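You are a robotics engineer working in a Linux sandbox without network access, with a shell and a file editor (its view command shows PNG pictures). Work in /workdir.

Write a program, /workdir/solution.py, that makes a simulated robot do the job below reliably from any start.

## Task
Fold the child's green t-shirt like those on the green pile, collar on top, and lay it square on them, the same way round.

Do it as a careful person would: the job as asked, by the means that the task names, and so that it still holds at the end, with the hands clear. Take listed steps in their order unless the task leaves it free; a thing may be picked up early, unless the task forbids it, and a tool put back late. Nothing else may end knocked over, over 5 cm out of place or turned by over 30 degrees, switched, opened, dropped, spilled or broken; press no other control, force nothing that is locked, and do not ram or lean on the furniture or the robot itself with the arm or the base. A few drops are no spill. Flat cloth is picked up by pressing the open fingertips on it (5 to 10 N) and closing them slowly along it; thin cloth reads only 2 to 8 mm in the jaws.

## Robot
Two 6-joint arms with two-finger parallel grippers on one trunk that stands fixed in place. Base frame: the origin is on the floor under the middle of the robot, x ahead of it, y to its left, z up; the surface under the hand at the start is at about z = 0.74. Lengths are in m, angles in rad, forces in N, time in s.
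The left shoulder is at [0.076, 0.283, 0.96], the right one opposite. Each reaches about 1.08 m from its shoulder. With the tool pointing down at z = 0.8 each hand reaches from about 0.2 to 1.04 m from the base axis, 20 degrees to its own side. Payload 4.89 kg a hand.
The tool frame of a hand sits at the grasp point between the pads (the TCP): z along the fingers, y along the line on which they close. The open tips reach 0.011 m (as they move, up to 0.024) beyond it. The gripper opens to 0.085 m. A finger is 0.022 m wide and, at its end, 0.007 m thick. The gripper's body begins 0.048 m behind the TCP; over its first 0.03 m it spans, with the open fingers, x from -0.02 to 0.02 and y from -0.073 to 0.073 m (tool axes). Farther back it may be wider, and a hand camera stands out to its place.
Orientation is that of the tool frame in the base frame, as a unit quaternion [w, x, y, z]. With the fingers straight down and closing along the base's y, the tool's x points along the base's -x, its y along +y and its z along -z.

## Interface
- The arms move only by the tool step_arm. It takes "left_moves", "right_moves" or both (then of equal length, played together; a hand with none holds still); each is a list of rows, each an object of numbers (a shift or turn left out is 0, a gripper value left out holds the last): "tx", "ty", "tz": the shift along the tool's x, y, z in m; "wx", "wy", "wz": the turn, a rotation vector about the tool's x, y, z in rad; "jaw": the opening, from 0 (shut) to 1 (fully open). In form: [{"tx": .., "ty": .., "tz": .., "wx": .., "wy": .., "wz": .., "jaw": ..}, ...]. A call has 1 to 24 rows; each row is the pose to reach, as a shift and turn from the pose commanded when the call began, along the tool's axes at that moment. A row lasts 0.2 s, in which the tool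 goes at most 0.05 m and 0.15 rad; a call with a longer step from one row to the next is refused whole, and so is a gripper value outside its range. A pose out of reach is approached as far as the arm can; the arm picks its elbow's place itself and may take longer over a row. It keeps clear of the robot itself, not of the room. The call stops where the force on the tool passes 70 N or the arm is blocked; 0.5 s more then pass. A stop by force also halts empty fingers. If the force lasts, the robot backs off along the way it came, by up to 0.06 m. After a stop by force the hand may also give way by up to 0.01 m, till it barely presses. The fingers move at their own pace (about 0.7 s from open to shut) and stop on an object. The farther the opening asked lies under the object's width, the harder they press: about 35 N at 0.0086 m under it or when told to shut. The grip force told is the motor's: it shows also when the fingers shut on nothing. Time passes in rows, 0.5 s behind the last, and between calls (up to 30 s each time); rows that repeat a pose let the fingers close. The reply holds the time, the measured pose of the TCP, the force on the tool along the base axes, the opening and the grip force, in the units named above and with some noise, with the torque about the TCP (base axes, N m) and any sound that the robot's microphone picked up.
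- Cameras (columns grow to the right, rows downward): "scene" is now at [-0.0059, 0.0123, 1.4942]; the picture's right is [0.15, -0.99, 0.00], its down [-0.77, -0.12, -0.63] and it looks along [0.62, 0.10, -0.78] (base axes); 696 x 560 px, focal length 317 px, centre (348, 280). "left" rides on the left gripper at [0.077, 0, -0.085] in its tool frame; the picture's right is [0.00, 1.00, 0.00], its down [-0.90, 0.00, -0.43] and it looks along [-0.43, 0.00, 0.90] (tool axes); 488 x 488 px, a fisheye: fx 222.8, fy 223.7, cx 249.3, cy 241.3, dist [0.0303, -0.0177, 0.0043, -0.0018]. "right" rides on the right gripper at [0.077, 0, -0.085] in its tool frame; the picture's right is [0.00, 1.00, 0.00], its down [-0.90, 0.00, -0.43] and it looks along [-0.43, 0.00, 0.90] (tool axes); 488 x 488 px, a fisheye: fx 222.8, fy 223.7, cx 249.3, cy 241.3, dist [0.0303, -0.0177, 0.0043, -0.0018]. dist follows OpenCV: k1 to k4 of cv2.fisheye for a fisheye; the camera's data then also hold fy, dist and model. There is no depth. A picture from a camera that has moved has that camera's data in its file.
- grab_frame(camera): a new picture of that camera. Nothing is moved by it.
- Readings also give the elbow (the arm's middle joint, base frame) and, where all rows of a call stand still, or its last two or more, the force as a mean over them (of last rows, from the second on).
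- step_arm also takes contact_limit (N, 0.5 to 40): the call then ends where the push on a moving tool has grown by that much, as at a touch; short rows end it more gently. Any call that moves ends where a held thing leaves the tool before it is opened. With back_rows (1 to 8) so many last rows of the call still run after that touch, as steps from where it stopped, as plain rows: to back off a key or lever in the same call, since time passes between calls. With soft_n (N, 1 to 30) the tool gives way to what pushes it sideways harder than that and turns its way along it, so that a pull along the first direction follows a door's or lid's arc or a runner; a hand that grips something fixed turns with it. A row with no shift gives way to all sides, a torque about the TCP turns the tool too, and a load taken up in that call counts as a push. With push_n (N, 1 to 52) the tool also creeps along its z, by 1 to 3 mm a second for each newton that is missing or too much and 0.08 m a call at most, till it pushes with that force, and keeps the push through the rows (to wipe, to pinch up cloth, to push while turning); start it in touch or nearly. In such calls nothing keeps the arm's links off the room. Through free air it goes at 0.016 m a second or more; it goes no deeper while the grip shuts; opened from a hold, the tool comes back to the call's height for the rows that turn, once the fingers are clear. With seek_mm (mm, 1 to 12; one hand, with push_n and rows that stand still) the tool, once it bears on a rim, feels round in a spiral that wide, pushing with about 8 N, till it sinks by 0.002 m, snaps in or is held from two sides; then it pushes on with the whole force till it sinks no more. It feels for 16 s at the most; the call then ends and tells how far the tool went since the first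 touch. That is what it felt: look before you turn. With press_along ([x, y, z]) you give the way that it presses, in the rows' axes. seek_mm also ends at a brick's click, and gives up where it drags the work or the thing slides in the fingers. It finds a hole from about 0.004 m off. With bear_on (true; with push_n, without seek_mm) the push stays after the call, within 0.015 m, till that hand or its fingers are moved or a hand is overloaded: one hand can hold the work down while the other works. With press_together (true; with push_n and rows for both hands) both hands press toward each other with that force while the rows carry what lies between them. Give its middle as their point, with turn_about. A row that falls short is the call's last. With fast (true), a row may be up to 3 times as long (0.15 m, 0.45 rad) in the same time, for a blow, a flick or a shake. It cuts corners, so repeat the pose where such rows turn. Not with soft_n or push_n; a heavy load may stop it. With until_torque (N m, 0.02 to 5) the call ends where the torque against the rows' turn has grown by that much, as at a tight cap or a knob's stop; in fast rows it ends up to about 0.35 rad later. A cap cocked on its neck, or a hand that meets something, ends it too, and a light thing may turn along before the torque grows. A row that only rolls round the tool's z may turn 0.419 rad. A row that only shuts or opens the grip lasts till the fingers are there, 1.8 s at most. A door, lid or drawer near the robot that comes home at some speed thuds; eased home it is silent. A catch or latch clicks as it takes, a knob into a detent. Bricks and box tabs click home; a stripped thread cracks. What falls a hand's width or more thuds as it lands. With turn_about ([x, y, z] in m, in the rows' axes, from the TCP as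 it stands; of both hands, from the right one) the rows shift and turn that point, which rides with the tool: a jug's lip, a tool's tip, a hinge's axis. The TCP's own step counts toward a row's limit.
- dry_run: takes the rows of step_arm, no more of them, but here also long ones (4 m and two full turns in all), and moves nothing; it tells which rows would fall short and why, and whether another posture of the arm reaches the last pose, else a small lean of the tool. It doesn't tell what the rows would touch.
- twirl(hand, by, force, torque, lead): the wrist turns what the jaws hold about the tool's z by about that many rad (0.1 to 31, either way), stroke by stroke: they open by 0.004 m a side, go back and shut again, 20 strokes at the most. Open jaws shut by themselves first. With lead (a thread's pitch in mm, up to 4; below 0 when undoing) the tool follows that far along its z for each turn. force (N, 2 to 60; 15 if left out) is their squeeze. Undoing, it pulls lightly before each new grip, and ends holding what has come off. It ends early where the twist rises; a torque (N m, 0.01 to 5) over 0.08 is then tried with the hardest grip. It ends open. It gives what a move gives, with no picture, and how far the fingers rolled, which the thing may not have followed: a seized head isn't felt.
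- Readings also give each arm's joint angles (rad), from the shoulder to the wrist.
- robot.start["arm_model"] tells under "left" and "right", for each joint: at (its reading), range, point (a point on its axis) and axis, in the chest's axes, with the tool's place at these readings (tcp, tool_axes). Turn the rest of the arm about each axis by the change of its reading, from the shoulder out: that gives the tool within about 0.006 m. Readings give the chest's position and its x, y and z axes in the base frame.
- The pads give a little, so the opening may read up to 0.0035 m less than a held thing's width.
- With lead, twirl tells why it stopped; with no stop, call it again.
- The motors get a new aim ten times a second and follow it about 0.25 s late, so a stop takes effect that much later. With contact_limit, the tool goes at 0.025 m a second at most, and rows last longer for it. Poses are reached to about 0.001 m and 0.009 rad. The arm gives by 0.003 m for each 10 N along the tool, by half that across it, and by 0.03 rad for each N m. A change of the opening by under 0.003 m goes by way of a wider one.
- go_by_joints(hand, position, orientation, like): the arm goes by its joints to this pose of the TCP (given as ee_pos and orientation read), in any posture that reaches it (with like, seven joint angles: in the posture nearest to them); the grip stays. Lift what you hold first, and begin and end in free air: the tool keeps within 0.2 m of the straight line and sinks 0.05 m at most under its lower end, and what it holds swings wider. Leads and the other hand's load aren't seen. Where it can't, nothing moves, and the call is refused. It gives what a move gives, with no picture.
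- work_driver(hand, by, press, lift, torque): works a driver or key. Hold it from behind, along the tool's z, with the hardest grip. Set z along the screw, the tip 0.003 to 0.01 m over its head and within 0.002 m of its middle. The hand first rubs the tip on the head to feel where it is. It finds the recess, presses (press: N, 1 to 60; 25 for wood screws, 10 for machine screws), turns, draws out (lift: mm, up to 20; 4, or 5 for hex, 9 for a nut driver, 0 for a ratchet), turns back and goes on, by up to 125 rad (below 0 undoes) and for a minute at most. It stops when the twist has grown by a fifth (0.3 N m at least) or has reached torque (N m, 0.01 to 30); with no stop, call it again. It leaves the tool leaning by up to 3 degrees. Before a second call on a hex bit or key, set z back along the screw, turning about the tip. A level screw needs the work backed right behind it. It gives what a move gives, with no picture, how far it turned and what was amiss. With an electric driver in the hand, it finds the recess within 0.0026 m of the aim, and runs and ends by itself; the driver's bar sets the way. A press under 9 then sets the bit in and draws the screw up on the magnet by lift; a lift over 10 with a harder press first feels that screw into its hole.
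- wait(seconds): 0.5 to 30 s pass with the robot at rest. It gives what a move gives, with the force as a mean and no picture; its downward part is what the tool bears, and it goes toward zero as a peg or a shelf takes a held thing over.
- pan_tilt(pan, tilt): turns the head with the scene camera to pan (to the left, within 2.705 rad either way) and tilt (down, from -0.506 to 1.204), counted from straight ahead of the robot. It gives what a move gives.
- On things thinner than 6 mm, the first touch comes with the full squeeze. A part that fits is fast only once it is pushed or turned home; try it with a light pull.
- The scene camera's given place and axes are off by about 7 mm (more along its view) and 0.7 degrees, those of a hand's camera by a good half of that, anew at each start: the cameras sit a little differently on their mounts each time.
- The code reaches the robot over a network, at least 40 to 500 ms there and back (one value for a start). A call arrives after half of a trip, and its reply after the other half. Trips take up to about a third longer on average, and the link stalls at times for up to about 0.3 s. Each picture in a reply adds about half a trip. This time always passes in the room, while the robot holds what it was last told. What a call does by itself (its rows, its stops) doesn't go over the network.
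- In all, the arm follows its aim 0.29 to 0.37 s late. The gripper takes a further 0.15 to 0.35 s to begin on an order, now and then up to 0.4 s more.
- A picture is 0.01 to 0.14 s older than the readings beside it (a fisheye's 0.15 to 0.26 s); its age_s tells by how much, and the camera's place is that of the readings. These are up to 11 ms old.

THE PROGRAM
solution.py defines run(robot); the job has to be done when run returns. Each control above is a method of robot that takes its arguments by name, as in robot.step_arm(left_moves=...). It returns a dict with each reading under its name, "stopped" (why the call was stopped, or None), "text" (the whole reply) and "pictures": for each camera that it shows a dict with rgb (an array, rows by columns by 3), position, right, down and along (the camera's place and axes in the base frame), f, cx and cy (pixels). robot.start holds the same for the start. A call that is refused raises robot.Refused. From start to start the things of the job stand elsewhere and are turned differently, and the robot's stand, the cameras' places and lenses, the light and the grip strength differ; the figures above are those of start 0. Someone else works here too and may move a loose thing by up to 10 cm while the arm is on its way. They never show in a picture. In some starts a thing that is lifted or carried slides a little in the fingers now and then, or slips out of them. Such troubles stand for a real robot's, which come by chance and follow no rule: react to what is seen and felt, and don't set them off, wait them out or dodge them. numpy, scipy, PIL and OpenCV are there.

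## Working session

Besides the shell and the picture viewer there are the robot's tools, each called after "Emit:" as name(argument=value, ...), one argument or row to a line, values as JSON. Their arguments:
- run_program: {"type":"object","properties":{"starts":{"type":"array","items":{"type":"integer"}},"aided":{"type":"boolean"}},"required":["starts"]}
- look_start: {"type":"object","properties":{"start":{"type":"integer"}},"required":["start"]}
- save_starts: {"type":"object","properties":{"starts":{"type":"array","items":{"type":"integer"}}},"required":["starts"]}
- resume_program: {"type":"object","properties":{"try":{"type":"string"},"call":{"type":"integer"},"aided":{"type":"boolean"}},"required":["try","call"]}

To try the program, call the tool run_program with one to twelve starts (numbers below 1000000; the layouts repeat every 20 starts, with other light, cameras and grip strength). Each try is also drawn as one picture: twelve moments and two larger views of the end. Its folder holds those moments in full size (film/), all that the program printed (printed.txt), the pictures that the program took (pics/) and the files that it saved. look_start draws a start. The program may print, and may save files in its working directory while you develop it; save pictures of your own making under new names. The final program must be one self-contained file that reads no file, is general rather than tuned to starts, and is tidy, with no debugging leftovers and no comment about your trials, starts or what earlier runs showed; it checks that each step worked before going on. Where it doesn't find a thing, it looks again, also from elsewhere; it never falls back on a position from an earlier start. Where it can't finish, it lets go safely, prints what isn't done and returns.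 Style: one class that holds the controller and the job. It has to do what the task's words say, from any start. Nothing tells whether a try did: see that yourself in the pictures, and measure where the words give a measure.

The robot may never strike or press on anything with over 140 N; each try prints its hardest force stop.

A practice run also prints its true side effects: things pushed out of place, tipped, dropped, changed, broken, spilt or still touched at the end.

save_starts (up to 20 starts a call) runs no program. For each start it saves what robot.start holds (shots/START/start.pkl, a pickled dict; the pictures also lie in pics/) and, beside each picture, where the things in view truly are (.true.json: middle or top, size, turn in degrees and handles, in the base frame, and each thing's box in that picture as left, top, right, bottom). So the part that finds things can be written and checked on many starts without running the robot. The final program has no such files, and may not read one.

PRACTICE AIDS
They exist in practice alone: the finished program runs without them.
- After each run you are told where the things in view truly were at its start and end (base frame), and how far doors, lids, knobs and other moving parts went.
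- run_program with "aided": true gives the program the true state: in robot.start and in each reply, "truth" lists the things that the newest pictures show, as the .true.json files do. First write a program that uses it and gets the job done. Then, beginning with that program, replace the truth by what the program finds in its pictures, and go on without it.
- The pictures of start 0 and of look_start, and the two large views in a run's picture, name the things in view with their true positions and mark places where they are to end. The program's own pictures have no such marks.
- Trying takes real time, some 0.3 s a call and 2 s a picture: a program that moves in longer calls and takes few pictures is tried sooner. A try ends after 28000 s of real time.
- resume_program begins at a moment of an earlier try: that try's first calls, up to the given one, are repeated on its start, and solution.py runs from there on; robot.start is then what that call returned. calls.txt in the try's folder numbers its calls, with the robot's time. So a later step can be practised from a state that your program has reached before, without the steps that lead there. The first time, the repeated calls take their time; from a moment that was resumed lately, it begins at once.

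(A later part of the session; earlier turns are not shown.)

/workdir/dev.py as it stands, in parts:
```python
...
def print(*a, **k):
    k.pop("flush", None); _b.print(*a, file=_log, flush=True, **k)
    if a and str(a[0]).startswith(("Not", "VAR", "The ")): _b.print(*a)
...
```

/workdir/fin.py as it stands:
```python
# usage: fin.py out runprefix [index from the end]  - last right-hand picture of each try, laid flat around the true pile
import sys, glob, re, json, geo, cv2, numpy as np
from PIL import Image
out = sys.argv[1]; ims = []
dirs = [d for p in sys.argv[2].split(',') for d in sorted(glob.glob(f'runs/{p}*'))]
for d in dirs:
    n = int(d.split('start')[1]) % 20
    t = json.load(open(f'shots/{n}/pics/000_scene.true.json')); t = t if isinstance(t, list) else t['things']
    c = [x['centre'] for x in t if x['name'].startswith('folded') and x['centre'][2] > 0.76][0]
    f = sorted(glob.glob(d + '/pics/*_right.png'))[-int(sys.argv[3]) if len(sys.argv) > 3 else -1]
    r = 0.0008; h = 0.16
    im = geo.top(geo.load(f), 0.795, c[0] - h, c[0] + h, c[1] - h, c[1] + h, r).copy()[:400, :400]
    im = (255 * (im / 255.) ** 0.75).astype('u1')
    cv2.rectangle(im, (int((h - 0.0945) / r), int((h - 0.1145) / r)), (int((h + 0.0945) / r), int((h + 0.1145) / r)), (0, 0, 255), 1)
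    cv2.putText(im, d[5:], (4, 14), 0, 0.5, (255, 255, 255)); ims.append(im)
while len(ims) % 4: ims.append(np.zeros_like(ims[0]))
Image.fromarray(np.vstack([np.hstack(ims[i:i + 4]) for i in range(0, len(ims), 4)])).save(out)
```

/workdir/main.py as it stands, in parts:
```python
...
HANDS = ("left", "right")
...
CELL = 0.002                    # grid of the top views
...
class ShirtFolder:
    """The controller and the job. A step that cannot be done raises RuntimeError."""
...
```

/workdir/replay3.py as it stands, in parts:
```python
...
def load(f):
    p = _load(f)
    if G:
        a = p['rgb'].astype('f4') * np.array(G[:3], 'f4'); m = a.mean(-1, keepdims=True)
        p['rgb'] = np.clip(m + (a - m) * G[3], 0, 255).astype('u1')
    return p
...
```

View /workdir/pics/f030.png

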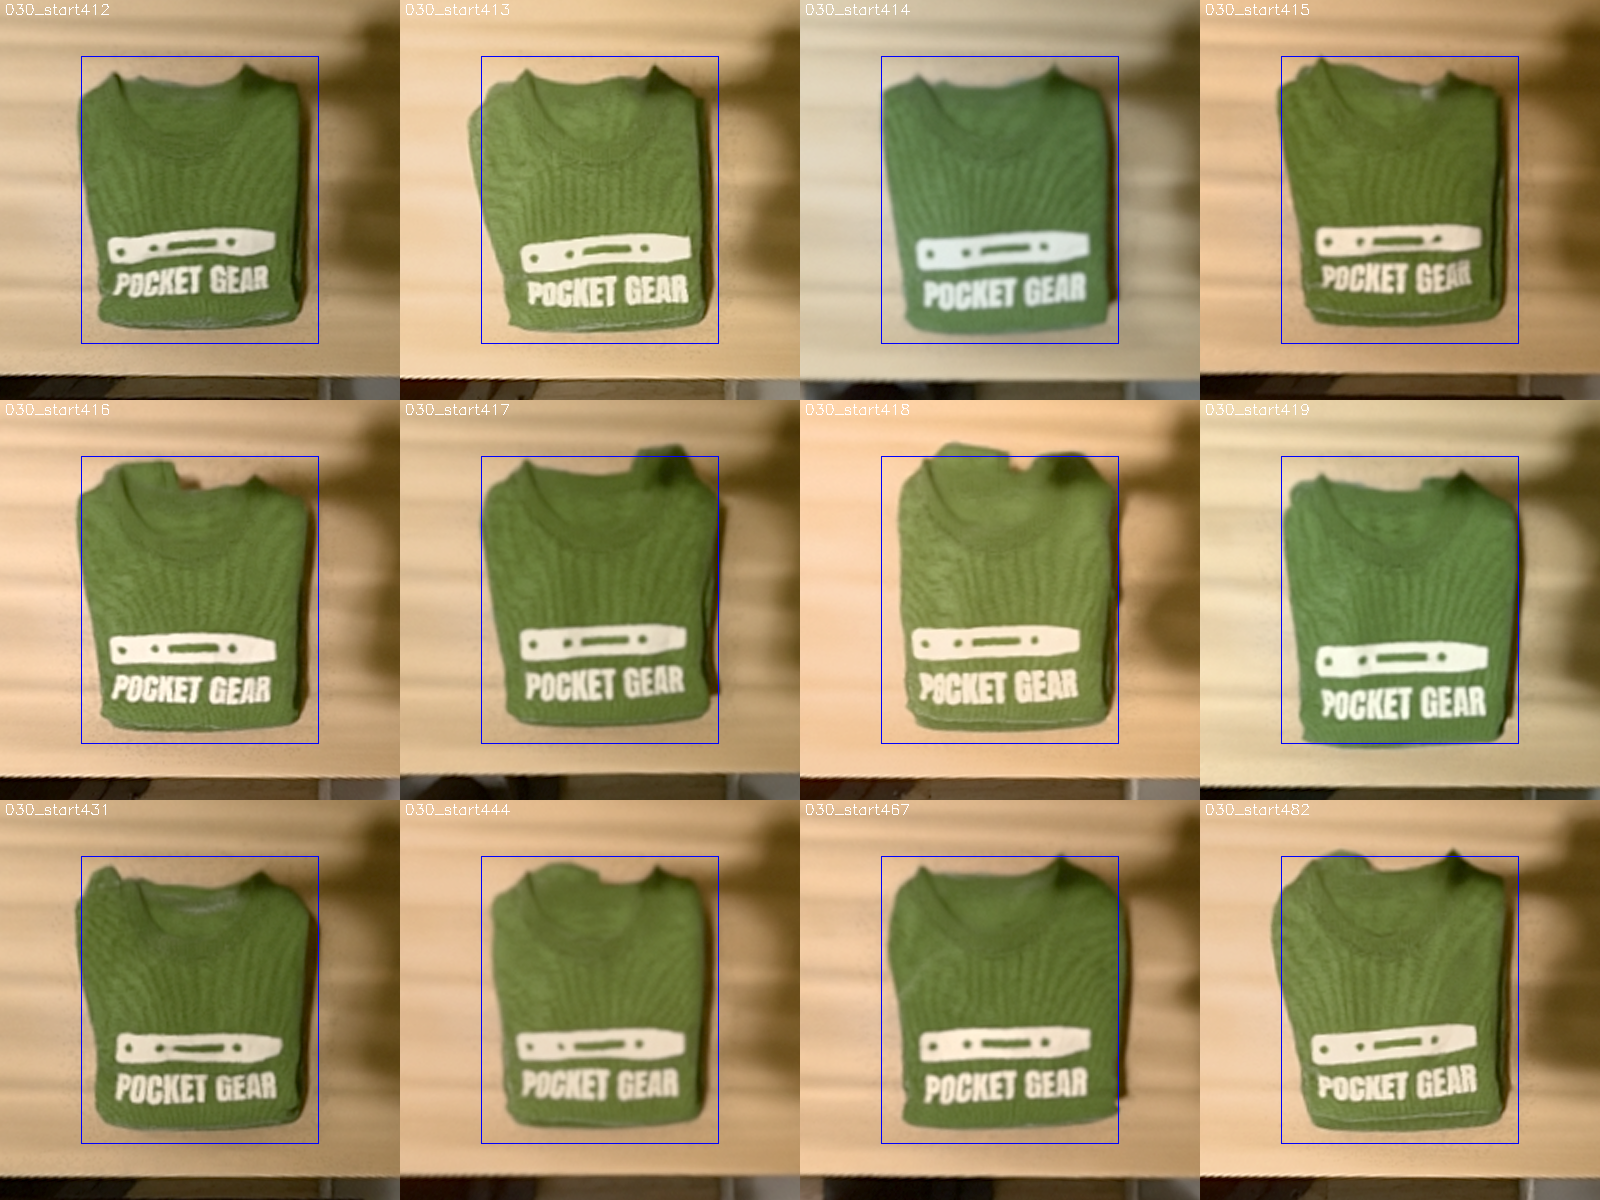

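```bash
cd /workdir && cp main.py main_v6.py && cat dev.py && python - <<'E'
import json
for n in range(20):
    t=json.load(open(f'shots/{n}/pics/000_scene.true.json')); t = t if isinstance(t, list) else t['things']
    s=[x for x in t if x['name'].startswith('green')][0]
    print(n, s['centre'])
print(s.keys())
E
cat runs/030_start412/calls.txt | cut -c1-150
```

```text
# ---- practice logging (not part of the final program)
import time as _time, builtins as _b
_log = open("log.txt", "w")
def print(*a, **k):
    k.pop("flush", None); _b.print(*a, file=_log, flush=True, **k)
    if a and str(a[0]).startswith(("Not", "VAR", "The ")): _b.print(*a)
np.set_printoptions(precision=4, suppress=True, linewidth=200)
class _Spy:
    def __init__(self, robot):
        self.r = robot; self.start = robot.start; self.Refused = robot.Refused; self.t0 = _time.time(); self.n = 0; self.last = {}
    def __getattr__(self, name):
        f = getattr(self.r, name)
        def call(**kw):
            s = f(**kw); self.n += 1
            ex = [l for l in s["text"].split("\n") if not l.startswith(("left_", "right_", "chest", "head", "time_s", "left joints", "right joints"))]
            if name == "dry_run":
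                print("   #%d dry" % self.n, " / ".join(e[:110] for e in ex))
            elif name == "grab_frame":
                print("   #%d pic" % self.n, kw["camera"])
                for t in s.get("truth", []):
                    if t["name"] == "green t-shirt": d = (t["centre"], t["own_corners"], t["neck"], t["top_z"])
                    elif t["name"].startswith("folded") and t["centre"][2] > 0.76: d = (t["centre"], t["yaw"])
                    else: continue
                    if self.last.get(t["name"]) != d: print("      truth", t["name"], *d)
                    self.last[t["name"]] = d
            else:
                print("   #%d %s t=%.1f real=%.0f" % (self.n, name[:4], s["time_s"], _time.time() - self.t0), s["stopped"] or "",
                      *["| %s %s Fz%.1f w%.4f g%.0f" % (h[0], np.round(s[h + "_ee_pos"], 3), s[h + "_force"][2], s[h + "_width"], s[h + "_grasp_force"]) for h in HANDS], ex or "", flush=True)
            return s
        return call
def _wrap(name):
    f = getattr(ShirtFolder, name)
    def g(self, *a, **k):
        if name in _STEPS: print(">>", name, [x for x in a if isinstance(x, (int, float, str))])
        r = f(self, *a, **k)
        print("<<", name, "->", r if isinstance(r, (bool, float, np.floating, np.bool_, type(None), np.ndarray)) and np.size(r) < 9 else "...",
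              *(["shirt", self.shirt, self.tucked, "pile", self.pile, self.pile_size, self.pile_top] if name in _STEPS else []), flush=True)
        return r
    setattr(ShirtFolder, name, g)
_STEPS = ("first_look", "survey", "tuck", "stack", "spread", "inspect")
for _n in _STEPS + ("misfit", "fit", "shirt_still_there", "pile_moved", "pinch", "learn_shirt", "measure_pile"):
    if hasattr(ShirtFolder, _n): _wrap(_n)
_run = run
def run(robot):
    _run(_Spy(robot))
0 [0.639, 0.088, 0.742]
1 [0.51, -0.017, 0.742]
2 [0.554, -0.041, 0.742]
3 [0.547, 0.035, 0.742]
4 [0.613, -0.026, 0.742]
5 [0.587, 0.008, 0.742]
6 [0.508, 0.068, 0.742]
7 [0.609, 0.144, 0.742]
8 [0.53, 0.006, 0.742]
9 [0.535, -0.001, 0.742]
10 [0.642, 0.077, 0.742]
11 [0.473, 0.063, 0.742]
12 [0.458, 0.01, 0.742]
13 [0.515, -0.014, 0.742]
14 [0.599, 0.085, 0.742]
15 [0.531, 0.01, 0.742]
16 [0.511, 0.04, 0.742]
17 [0.641, 0.063, 0.742]
18 [0.5, -0.074, 0.742]
19 [0.509, 0.007, 0.742]
dict_keys(['name', 'centre', 'corners', 'top_z', 'own_corners', 'lies_open', 'neck', 'box'])
1 0.3 s dry_run
2 4.6 s step_arm
3 5.7 s wait
4 5.8 s grab_frame
5 6.1 s grab_frame
6 6.3 s dry_run
7 9.7 s step_arm
8 13.0 s step_arm
9 14.1 s wait
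10 14.2 s grab_frame
11 14.5 s grab_frame
12 14.7 s dry_run
13 18.1 s step_arm
14 19.1 s wait
15 19.2 s grab_frame
16 19.4 s grab_frame
17 19.6 s dry_run
18 21.1 s step_arm
19 22.2 s wait
20 22.3 s grab_frame
21 23.1 s dry_run
22 26.8 s step_arm
23 28.3 s step_arm
24 30.0 s step_arm
25 30.2 s grab_frame
26 30.4 s grab_frame
27 33.4 s step_arm
28 38.0 s step_arm
29 39.7 s step_arm
30 41.4 s step_arm
31 41.5 s dry_run
32 45.0 s step_arm
33 46.1 s wait
34 46.2 s grab_frame
35 47.9 s grab_frame
36 48.4 s dry_run
37 51.7 s step_arm
38 53.2 s step_arm
39 54.9 s step_arm
40 55.0 s grab_frame
41 55.3 s grab_frame
42 57.7 s step_arm
43 62.2 s step_arm
44 64.0 s step_arm
45 65.7 s step_arm
46 65.8 s dry_run
47 68.9 s step_arm
48 70.0 s wait
49 70.1 s grab_frame
50 71.9 s grab_frame
51 75.8 s step_arm
52 77.3 s step_arm
53 79.0 s step_arm
54 79.2 s grab_frame
55 79.4 s grab_frame
56 90.8 s step_arm
57 93.7 s step_arm
58 93.8 s dry_run
59 93.9 s dry_run
60 98.1 s step_arm
61 98.2 s grab_frame
62 102.5 s step_arm
63 104.9 s step_arm
64 106.7 s step_arm
65 108.4 s step_arm
66 108.5 s dry_run
67 112.0 s step_arm
68 113.1 s wait
69 113.2 s grab_frame
70 113.4 s grab_frame
71 113.6 s dry_run
72 115.1 s step_arm
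73 116.2 s wait
74 116.3 s grab_frame
```

```bash
cd /workdir && cat > inj.py <<'E'

# ---- practice only: falsified estimates and opened hands, chosen by layout
_LAY = [(0.639,0.088),(0.51,-0.017),(0.554,-0.041),(0.547,0.035),(0.613,-0.026),(0.587,0.008),(0.508,0.068),(0.609,0.144),(0.53,0.006),(0.535,-0.001),
        (0.642,0.077),(0.473,0.063),(0.458,0.01),(0.515,-0.014),(0.599,0.085),(0.531,0.01),(0.511,0.04),(0.641,0.063),(0.5,-0.074),(0.509,0.007)]
_CASES = {
    0: ("shirt", 0, (-0.05, 0.06)), 1: ("shirt", 1, (0.035, 0.0)), 2: ("shirt", 2, (0.0, 0.08)), 9: ("shirt", 2, (0.04, 0.0)),
    3: ("pile", 2, (0.05, -0.05, 0.0)), 4: ("pile", 2, (-0.04, 0.08, 0.15)), 10: ("pile", 1, (-0.08, -0.05, -0.1)),
    5: ("slip", 1, 0.25, (0,)), 6: ("slip", 2, 0.5, (1,)), 7: ("slip", 3, 0.3, (0,)), 8: ("slip", 4, 0.5, (1,)), 11: ("slip", 1, 0.5, (0, 1)),
}
def _inject(robot):
    c = [t["centre"] for t in robot.start["truth"] if t["name"] == "green t-shirt"][0]
    case = _CASES.get(int(np.argmin([np.hypot(c[0] - x, c[1] - y) for x, y in _LAY])))
    print("VAR", case)
    if case is None:
        return
    count = {"act": 0, "carry": 0}
    def before(name):
        f = getattr(ShirtFolder, name)
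        def g(self, *a):
            if case[0] == "shirt" and count["act"] == case[1]:
                self.shirt = self.shirt + (*case[2], 0)
                self.lying = ndimage.shift(self.lying, np.round(np.array(case[2]) / CELL), order=0)
                print("INJECT shirt")
            if case[0] == "pile" and count["act"] == case[1]:
                self.pile = self.pile + case[2]
                print("INJECT pile")
            count["act"] += 1
            return f(self, *a)
        setattr(ShirtFolder, name, g)
    before("tuck"); before("stack")
    carry = ShirtFolder.carry
    def slipping(self, paths, step=0.03):
        count["carry"] += 1
        if case[0] != "slip" or count["carry"] != case[1]:
            return carry(self, paths, step)
        real = self.robot.step_arm
        def step_arm(**kw):
            del self.robot.step_arm
            for i in case[3]:
                rows = kw[HANDS[i] + "_moves"]
                at = int(case[2] * len(rows))
                for row in rows[max(at - 2, 0):at + 1]:
                    row["jaw"] = 0.35
            print("INJECT slip")
            return real(**kw)
        self.robot.step_arm = step_arm
        return carry(self, paths, step)
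    ShirtFolder.carry = slipping
_run2 = run
def run(robot):
    _inject(robot)
    _run2(robot)
E
cat main.py dev.py inj.py > solution.py && python -c "import solution"; rm -f log.txt
```

```text
(no output)
```

Emit:
run_program(
  starts=[400,401,402,403,404,405,406,407,408,409,410,411],
  aided=true,
)

```text
start 400: the program ran to its end; ended at 152 s after 90 calls; force stops 0; side effects: none; picture: runs/031_start400/film.png
truly, at the start (base frame, m): green t-shirt middle [0.639, 0.088, 0.742], its own corners (two of the hem, then the upper outer ends) [[0.382, 0.212, 0.742], [0.44, -0.116, 0.742], [0.795, -0.141, 0.743], [0.708, 0.356, 0.743]], the middle of its top edge [0.839, 0.123, 0.742], 100% lying open; folded green t-shirt middle [0.5, -0.35, 0.771], turned -89.0 degrees; folded green t-shirt middle [0.51, -0.346, 0.75], turned -91.0 degrees; short divider middle [0.62, 0.648, 0.761], turned 0.0 degrees; divider holder middle [0.62, 0.67, 0.747], turned 0.0 degrees; long divider middle [0.62, 0.695, 0.761], turned 0.0 degrees
truly, at the end (base frame, m): green t-shirt middle [0.491, -0.347, 0.8], its own corners (two of the hem, then the upper outer ends) [[0.602, -0.311, 0.783], [0.59, -0.361, 0.788], [0.52, -0.331, 0.802], [0.517, -0.423, 0.788]], the middle of its top edge [0.592, -0.331, 0.8], 22% lying open; folded green t-shirt middle [0.5, -0.35, 0.771], turned -89.0 degrees; folded green t-shirt middle [0.51, -0.346, 0.75], turned -91.0 degrees
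VAR ('shirt', 0, (-0.05, 0.06))

start 401: the program ran to its end; ended at 132 s after 86 calls; force stops 0; side effects: none; picture: runs/031_start401/film.png
truly, at the start (base frame, m): green t-shirt middle [0.51, -0.017, 0.742], its own corners (two of the hem, then the upper outer ends) [[0.303, 0.18, 0.742], [0.258, -0.15, 0.742], [0.589, -0.282, 0.743], [0.658, 0.218, 0.743]], the middle of its top edge [0.711, -0.044, 0.742], 100% lying open; folded green t-shirt middle [0.4, -0.45, 0.771], turned -89.0 degrees; folded green t-shirt middle [0.41, -0.446, 0.75], turned -91.0 degrees
truly, at the end (base frame, m): green t-shirt middle [0.393, -0.45, 0.798], its own corners (two of the hem, then the upper outer ends) [[0.506, -0.43, 0.79], [0.505, -0.464, 0.789], [0.417, -0.427, 0.799], [0.411, -0.494, 0.791]], the middle of its top edge [0.492, -0.444, 0.804], 23% lying open; folded green t-shirt middle [0.4, -0.45, 0.771], turned -89.0 degrees; folded green t-shirt middle [0.41, -0.446, 0.75], turned -91.0 degrees
VAR ('shirt', 1, (0.035, 0.0))

start 402: the program ran to its end; ended at 162 s after 86 calls; force stops 0; side effects: none; picture: runs/031_start402/film.png
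truly, at the start (base frame, m): green t-shirt middle [0.554, -0.041, 0.742], its own corners (two of the hem, then the upper outer ends) [[0.317, 0.118, 0.742], [0.329, -0.215, 0.742], [0.678, -0.289, 0.743], [0.66, 0.215, 0.743]], the middle of its top edge [0.757, -0.034, 0.742], 100% lying open; folded green t-shirt middle [0.4, -0.5, 0.771], turned -89.0 degrees; folded green t-shirt middle [0.41, -0.496, 0.75], turned -91.0 degrees; short divider middle [0.52, 0.498, 0.761], turned 0.0 degrees; divider holder middle [0.52, 0.52, 0.747], turned 0.0 degrees
truly, at the end (base frame, m): green t-shirt middle [0.403, -0.491, 0.799], its own corners (two of the hem, then the upper outer ends) [[0.524, -0.432, 0.776], [0.503, -0.513, 0.787], [0.428, -0.457, 0.8], [0.441, -0.524, 0.79]], the middle of its top edge [0.495, -0.496, 0.798], 23% lying open; folded green t-shirt middle [0.4, -0.5, 0.771], turned -89.0 degrees; folded green t-shirt middle [0.41, -0.496, 0.75], turned -91.0 degrees
VAR ('shirt', 2, (0.0, 0.08))

start 403: the program ran to its end; ended at 117 s after 78 calls; force stops 0; side effects: none; picture: runs/031_start403/film.png
truly, at the start (base frame, m): green t-shirt middle [0.547, 0.035, 0.742], its own corners (two of the hem, then the upper outer ends) [[0.325, 0.213, 0.742], [0.307, -0.119, 0.742], [0.648, -0.223, 0.743], [0.675, 0.28, 0.743]], the middle of its top edge [0.75, 0.024, 0.742], 100% lying open; folded green t-shirt middle [0.4, -0.4, 0.771], turned -89.0 degrees; folded green t-shirt middle [0.41, -0.396, 0.75], turned -91.0 degrees
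truly, at the end (base frame, m): green t-shirt middle [0.396, -0.4, 0.798], its own corners (two of the hem, then the upper outer ends) [[0.5, -0.383, 0.792], [0.509, -0.416, 0.792], [0.428, -0.364, 0.805], [0.446, -0.437, 0.791]], the middle of its top edge [0.494, -0.398, 0.806], 24% lying open; folded green t-shirt middle [0.4, -0.4, 0.771], turned -89.0 degrees; folded green t-shirt middle [0.41, -0.396, 0.75], turned -91.0 degrees
VAR ('pile', 2, (0.05, -0.05, 0.0))

start 404: the program ran to its end; ended at 124 s after 78 calls; force stops 0; side effects: none; picture: runs/031_start404/film.png
truly, at the start (base frame, m): green t-shirt middle [0.613, -0.026, 0.742], its own corners (two of the hem, then the upper outer ends) [[0.374, 0.129, 0.742], [0.39, -0.204, 0.742], [0.739, -0.273, 0.743], [0.716, 0.231, 0.743]], the middle of its top edge [0.816, -0.017, 0.742], 100% lying open; folded green t-shirt middle [0.45, -0.45, 0.771], turned -89.0 degrees; folded green t-shirt middle [0.46, -0.445, 0.75], turned -91.0 degrees
truly, at the end (base frame, m): green t-shirt middle [0.445, -0.449, 0.799], its own corners (two of the hem, then the upper outer ends) [[0.569, -0.423, 0.786], [0.552, -0.48, 0.787], [0.471, -0.425, 0.798], [0.461, -0.52, 0.794]], the middle of its top edge [0.542, -0.448, 0.808], 23% lying open; folded green t-shirt middle [0.45, -0.45, 0.771], turned -89.0 degrees; folded green t-shirt middle [0.46, -0.445, 0.75], turned -91.0 degrees
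VAR ('pile', 2, (-0.04, 0.08, 0.15))

start 405: the program ran to its end; ended at 73 s after 58 calls; force stops 0; side effects: none; picture: runs/031_start405/film.png
truly, at the start (base frame, m): green t-shirt middle [0.587, 0.008, 0.742], its own corners (two of the hem, then the upper outer ends) [[0.347, 0.163, 0.742], [0.364, -0.17, 0.742], [0.714, -0.238, 0.743], [0.689, 0.266, 0.743]], the middle of its top edge [0.79, 0.019, 0.742], 100% lying open; folded green t-shirt middle [0.5, -0.45, 0.771], turned -89.0 degrees; folded green t-shirt middle [0.51, -0.446, 0.75], turned -91.0 degrees; short divider middle [0.62, 0.548, 0.761], turned 0.0 degrees; divider holder middle [0.62, 0.57, 0.747], turned 0.0 degrees; long divider middle [0.62, 0.595, 0.761], turned 0.0 degrees
truly, at the end (base frame, m): green t-shirt middle [0.556, -0.028, 0.747], its own corners (two of the hem, then the upper outer ends) [[0.347, 0.01, 0.742], [0.358, -0.165, 0.746], [0.718, -0.222, 0.743], [0.576, 0.165, 0.742]], the middle of its top edge [0.732, 0.042, 0.742], 71% lying open; folded green t-shirt middle [0.5, -0.45, 0.771], turned -89.0 degrees; folded green t-shirt middle [0.51, -0.446, 0.75], turned -91.0 degrees
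VAR ('slip', 1, 0.25, (0,))
Not done: laying the shirt folded and square on the pile (the shirt is rumpled).

start 406: the program ran to its end; ended at 103 s after 67 calls; force stops 0; side effects: none; picture: runs/031_start406/film.png
truly, at the start (base frame, m): green t-shirt middle [0.508, 0.068, 0.742], its own corners (two of the hem, then the upper outer ends) [[0.255, 0.199, 0.742], [0.305, -0.131, 0.742], [0.651, -0.163, 0.741], [0.585, 0.334, 0.742]], the middle of its top edge [0.709, 0.097, 0.742], 100% lying open; folded green t-shirt middle [0.4, -0.4, 0.771], turned -89.0 degrees; folded green t-shirt middle [0.41, -0.396, 0.75], turned -91.0 degrees
truly, at the end (base frame, m): green t-shirt middle [0.527, 0.098, 0.753], its own corners (two of the hem, then the upper outer ends) [[0.303, 0.053, 0.742], [0.317, 0.093, 0.759], [0.676, 0.085, 0.741], [0.624, 0.085, 0.741]], the middle of its top edge [0.707, 0.097, 0.751], 32% lying open; folded green t-shirt middle [0.4, -0.4, 0.771], turned -89.0 degrees; folded green t-shirt middle [0.41, -0.396, 0.75], turned -91.0 degrees
VAR ('slip', 2, 0.5, (1,))
Not done: laying the shirt folded and square on the pile (the shirt is rumpled).

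start 407: the program ran to its end; ended at 140 s after 85 calls; force stops 0; side effects: none; picture: runs/031_start407/film.png
truly, at the start (base frame, m): green t-shirt middle [0.609, 0.144, 0.742], its own corners (two of the hem, then the upper outer ends) [[0.398, 0.336, 0.742], [0.36, 0.005, 0.742], [0.694, -0.119, 0.743], [0.752, 0.382, 0.743]], the middle of its top edge [0.811, 0.121, 0.742], 100% lying open; folded green t-shirt middle [0.45, -0.3, 0.771], turned -89.0 degrees; folded green t-shirt middle [0.46, -0.296, 0.75], turned -91.0 degrees; short divider middle [0.57, 0.698, 0.761], turned 0.0 degrees; divider holder middle [0.57, 0.72, 0.747], turned 0.0 degrees
truly, at the end (base frame, m): green t-shirt middle [0.615, 0.124, 0.763], its own corners (two of the hem, then the upper outer ends) [[0.548, 0.147, 0.741], [0.613, 0.106, 0.742], [0.624, 0.154, 0.747], [0.65, 0.181, 0.741]], the middle of its top edge [0.631, 0.085, 0.742], 19% lying open; folded green t-shirt middle [0.45, -0.3, 0.771], turned -89.0 degrees; folded green t-shirt middle [0.46, -0.296, 0.75], turned -91.0 degrees
VAR ('slip', 3, 0.3, (0,))
Not done: laying the shirt folded and square on the pile (the shirt is rumpled).

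start 408: the program ran to its end; ended at 143 s after 85 calls; force stops 0; side effects: none; picture: runs/031_start408/film.png
truly, at the start (base frame, m): green t-shirt middle [0.53, 0.006, 0.742], its own corners (two of the hem, then the upper outer ends) [[0.303, 0.178, 0.742], [0.295, -0.155, 0.742], [0.639, -0.249, 0.743], [0.651, 0.255, 0.743]], the middle of its top edge [0.733, 0.001, 0.742], 100% lying open; folded green t-shirt middle [0.45, -0.4, 0.771], turned -89.0 degrees; folded green t-shirt middle [0.46, -0.396, 0.75], turned -91.0 degrees; short divider middle [0.57, 0.598, 0.761], turned 0.0 degrees; divider holder middle [0.57, 0.62, 0.747], turned 0.0 degrees
truly, at the end (base frame, m): green t-shirt middle [0.544, 0.04, 0.768], its own corners (two of the hem, then the upper outer ends) [[0.54, 0.071, 0.742], [0.499, 0.035, 0.741], [0.566, 0.067, 0.75], [0.53, -0.003, 0.743]], the middle of its top edge [0.562, 0.066, 0.744], 18% lying open; folded green t-shirt middle [0.45, -0.4, 0.771], turned -89.0 degrees; folded green t-shirt middle [0.46, -0.396, 0.75], turned -91.0 degrees
VAR ('slip', 4, 0.5, (1,))
Not done: laying the shirt folded and square on the pile (the shirt is rumpled).

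start 409: the program ran to its end; ended at 134 s after 85 calls; force stops 0; side effects: none; picture: runs/031_start409/film.png
truly, at the start (base frame, m): green t-shirt middle [0.535, -0.001, 0.742], its own corners (two of the hem, then the upper outer ends) [[0.33, 0.197, 0.742], [0.282, -0.132, 0.742], [0.612, -0.267, 0.743], [0.685, 0.232, 0.743]], the middle of its top edge [0.736, -0.03, 0.742], 100% lying open; folded green t-shirt middle [0.4, -0.45, 0.771], turned -89.0 degrees; folded green t-shirt middle [0.41, -0.446, 0.75], turned -91.0 degrees
truly, at the end (base frame, m): green t-shirt middle [0.39, -0.453, 0.798], its own corners (two of the hem, then the upper outer ends) [[0.502, -0.419, 0.786], [0.501, -0.485, 0.79], [0.421, -0.434, 0.797], [0.411, -0.52, 0.793]], the middle of its top edge [0.49, -0.443, 0.794], 23% lying open; folded green t-shirt middle [0.4, -0.45, 0.771], turned -89.0 degrees; folded green t-shirt middle [0.41, -0.446, 0.75], turned -91.0 degrees
VAR ('shirt', 2, (0.04, 0.0))

start 410: the program ran to its end; ended at 141 s after 86 calls; force stops 0; side effects: none; picture: runs/031_start410/film.png
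truly, at the start (base frame, m): green t-shirt middle [0.642, 0.077, 0.742], its own corners (two of the hem, then the upper outer ends) [[0.385, 0.2, 0.742], [0.444, -0.128, 0.742], [0.8, -0.151, 0.743], [0.71, 0.346, 0.743]], the middle of its top edge [0.842, 0.113, 0.742], 100% lying open; folded green t-shirt middle [0.5, -0.35, 0.771], turned -89.0 degrees; folded green t-shirt middle [0.51, -0.346, 0.75], turned -91.0 degrees; short divider middle [0.62, 0.648, 0.761], turned 0.0 degrees; divider holder middle [0.62, 0.67, 0.747], turned 0.0 degrees; long divider middle [0.62, 0.695, 0.761], turned 0.0 degrees
truly, at the end (base frame, m): green t-shirt middle [0.499, -0.35, 0.8], its own corners (two of the hem, then the upper outer ends) [[0.573, -0.326, 0.818], [0.608, -0.359, 0.788], [0.54, -0.309, 0.814], [0.547, -0.381, 0.796]], the middle of its top edge [0.595, -0.347, 0.809], 23% lying open; folded green t-shirt middle [0.5, -0.35, 0.771], turned -89.0 degrees; folded green t-shirt middle [0.51, -0.346, 0.75], turned -91.0 degrees
VAR ('pile', 1, (-0.08, -0.05, -0.1))

start 411: the program ran to its end; ended at 64 s after 51 calls; force stops 0; side effects: none; picture: runs/031_start411/film.png
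truly, at the start (base frame, m): green t-shirt middle [0.473, 0.063, 0.742], its own corners (two of the hem, then the upper outer ends) [[0.279, 0.272, 0.742], [0.213, -0.054, 0.742], [0.535, -0.207, 0.743], [0.636, 0.287, 0.743]], the middle of its top edge [0.672, 0.023, 0.742], 100% lying open; folded green t-shirt middle [0.35, -0.4, 0.771], turned -89.0 degrees; folded green t-shirt middle [0.36, -0.396, 0.75], turned -91.0 degrees; short divider middle [0.47, 0.598, 0.761], turned 0.0 degrees
truly, at the end (base frame, m): green t-shirt middle [0.468, -0.024, 0.749], its own corners (two of the hem, then the upper outer ends) [[0.264, 0.078, 0.76], [0.224, -0.044, 0.743], [0.535, -0.206, 0.741], [0.603, 0.056, 0.741]], the middle of its top edge [0.652, -0.051, 0.746], 47% lying open; folded green t-shirt middle [0.35, -0.4, 0.771], turned -89.0 degrees; folded green t-shirt middle [0.36, -0.396, 0.75], turned -91.0 degrees
VAR ('slip', 1, 0.5, (0, 1))
Not done: laying the shirt folded and square on the pile (the shirt is rumpled).
```

```bash
cd /workdir && cp main.py solution.py && python fin.py pics/f031.png 031_start400,031_start401,031_start402,031_start403,031_start404,031_start409,031_start410; for s in 405 406 411; do echo == $s; grep -E "INJECT|misfit|^>>|<< survey" runs/031_start$s/log.txt | cut -c1-150; done
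```

```text
== 405
>> first_look []
>> tuck [1]
INJECT slip
>> survey []
<< misfit -> 0.03572
<< misfit -> 0.012156
<< misfit -> 0.016068
<< misfit -> 0.038272
<< survey -> False shirt [ 0.3497 -0.0026  0.0692] {1} pile [ 0.4971 -0.447  -0.0124] [0.214 0.182] 0.775521084113846
>> survey []
<< misfit -> 0.040251999999999996
<< misfit -> 0.01214
<< misfit -> 0.016316
<< misfit -> 0.03794
<< survey -> False shirt [ 0.349  -0.003   0.0708] {1} pile [ 0.4974 -0.4469 -0.0105] [0.214 0.182] 0.775521084113846
>> survey []
<< misfit -> 0.034932
<< misfit -> 0.011831999999999999
<< misfit -> 0.01582
<< misfit -> 0.038995999999999996
<< survey -> False shirt [ 0.3495 -0.0026  0.0688] {1} pile [ 0.498  -0.4479 -0.0009] [0.214 0.182] 0.775521084113846
>> survey []
<< misfit -> 0.039228
<< misfit -> 0.011828
<< misfit -> 0.015927999999999998
<< misfit -> 0.038972
<< survey -> False shirt [ 0.349  -0.003   0.0698] {1} pile [ 0.497  -0.4469 -0.0126] [0.214 0.182] 0.775521084113846
== 406
>> first_look []
>> tuck [1]
>> survey []
<< misfit -> 0.035303999999999995
<< misfit -> 0.0
<< misfit -> 0.013479999999999999
<< misfit -> 0.039552
<< survey -> True shirt [0.2776 0.038  0.1449] {1} pile [ 0.3967 -0.4     0.0267] [0.2139 0.1809] 0.7806763830838757
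>> tuck [-1]
INJECT slip
>> survey []
<< misfit -> 0.0958
<< misfit -> 0.052652
<< misfit -> 0.054071999999999995
<< misfit -> 0.011264
<< survey -> False shirt [0.3019 0.0746 0.0434] {1, -1} pile [ 0.3965 -0.4     0.0285] [0.2139 0.1809] 0.7806763830838757
>> survey []
<< misfit -> 0.09609999999999999
<< misfit -> 0.052156
<< misfit -> 0.05438
<< misfit -> 0.010799999999999999
<< survey -> False shirt [0.2994 0.072  0.0472] {1, -1} pile [ 0.3967 -0.4001  0.0271] [0.2139 0.1809] 0.7806763830838757
>> survey []
<< misfit -> 0.095816
<< misfit -> 0.052224
<< misfit -> 0.054091999999999994
<< misfit -> 0.010839999999999999
<< survey -> False shirt [0.2983 0.0761 0.0439] {1, -1} pile [ 0.3967 -0.4001  0.0276] [0.2139 0.1809] 0.7806763830838757
>> survey []
<< misfit -> 0.095928
<< misfit -> 0.052115999999999996
<< misfit -> 0.054396
<< misfit -> 0.010692
<< survey -> False shirt [0.2959 0.0734 0.0454] {1, -1} pile [ 0.3967 -0.4001  0.0265] [0.2139 0.1809] 0.7806763830838757
== 411
>> first_look []
>> tuck [1]
INJECT slip
>> survey []
<< misfit -> 0.078272
<< misfit -> 0.0356
<< misfit -> 0.033268
<< misfit -> 0.0075959999999999995
<< survey -> False shirt [ 0.2412  0.0337 -0.3115] {1, -1} pile [ 0.3474 -0.3988  0.0477] [0.2128 0.1798] 0.7744802433946607
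>> survey []
<< misfit -> 0.07786799999999999
<< misfit -> 0.035212
<< misfit -> 0.034696
<< misfit -> 0.008775999999999999
<< survey -> False shirt [ 0.2413  0.0302 -0.2365] {1, -1} pile [ 0.3477 -0.399   0.0482] [0.2128 0.1798] 0.7744802433946607
>> survey []
<< misfit -> 0.07646399999999999
<< misfit -> 0.033804
<< misfit -> 0.031748
<< misfit -> 0.008184
<< survey -> False shirt [ 0.241   0.028  -0.2325] {1, -1} pile [ 0.3475 -0.3991  0.0472] [0.2128 0.1798] 0.7744802433946607
>> survey []
<< misfit -> 0.07733999999999999
<< misfit -> 0.034676
<< misfit -> 0.044295999999999995
<< misfit -> 0.00838
<< survey -> False shirt [ 0.241   0.0308 -0.2388] {1, -1} pile [ 0.3475 -0.399   0.0462] [0.2128 0.1798] 0.7744802433946607
```

View /workdir/pics/f031.png

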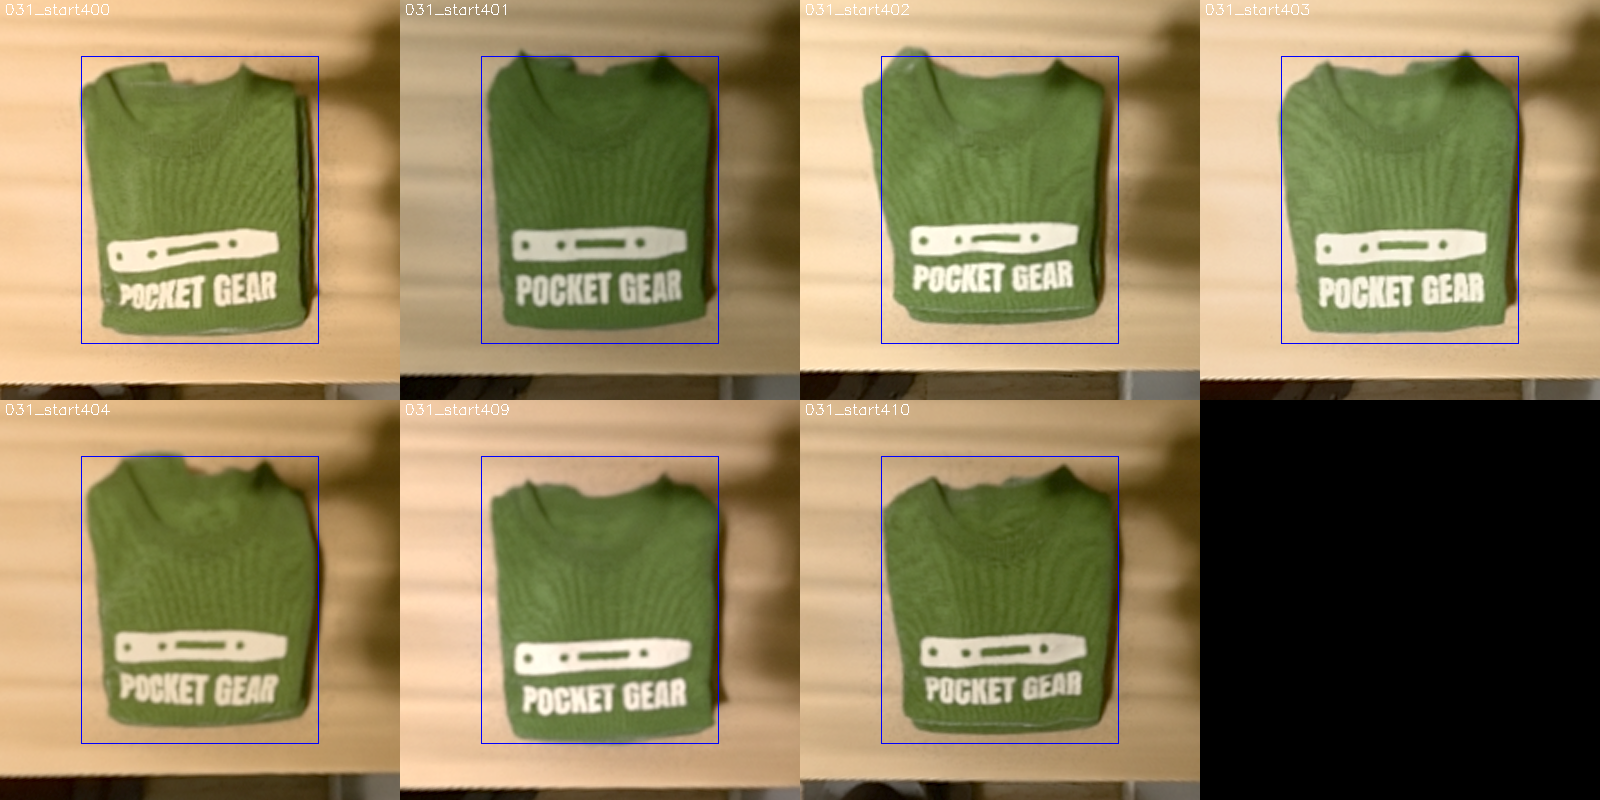

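```bash
cd /workdir && cmp main.py solution.py && cmp solution.py runs/030_start412/solution.py && echo "identical to the file of batches 029/030"; grep -nE "truth|open\(|INJECT|log" solution.py
```

```text
identical to the file of batches 029/030
```

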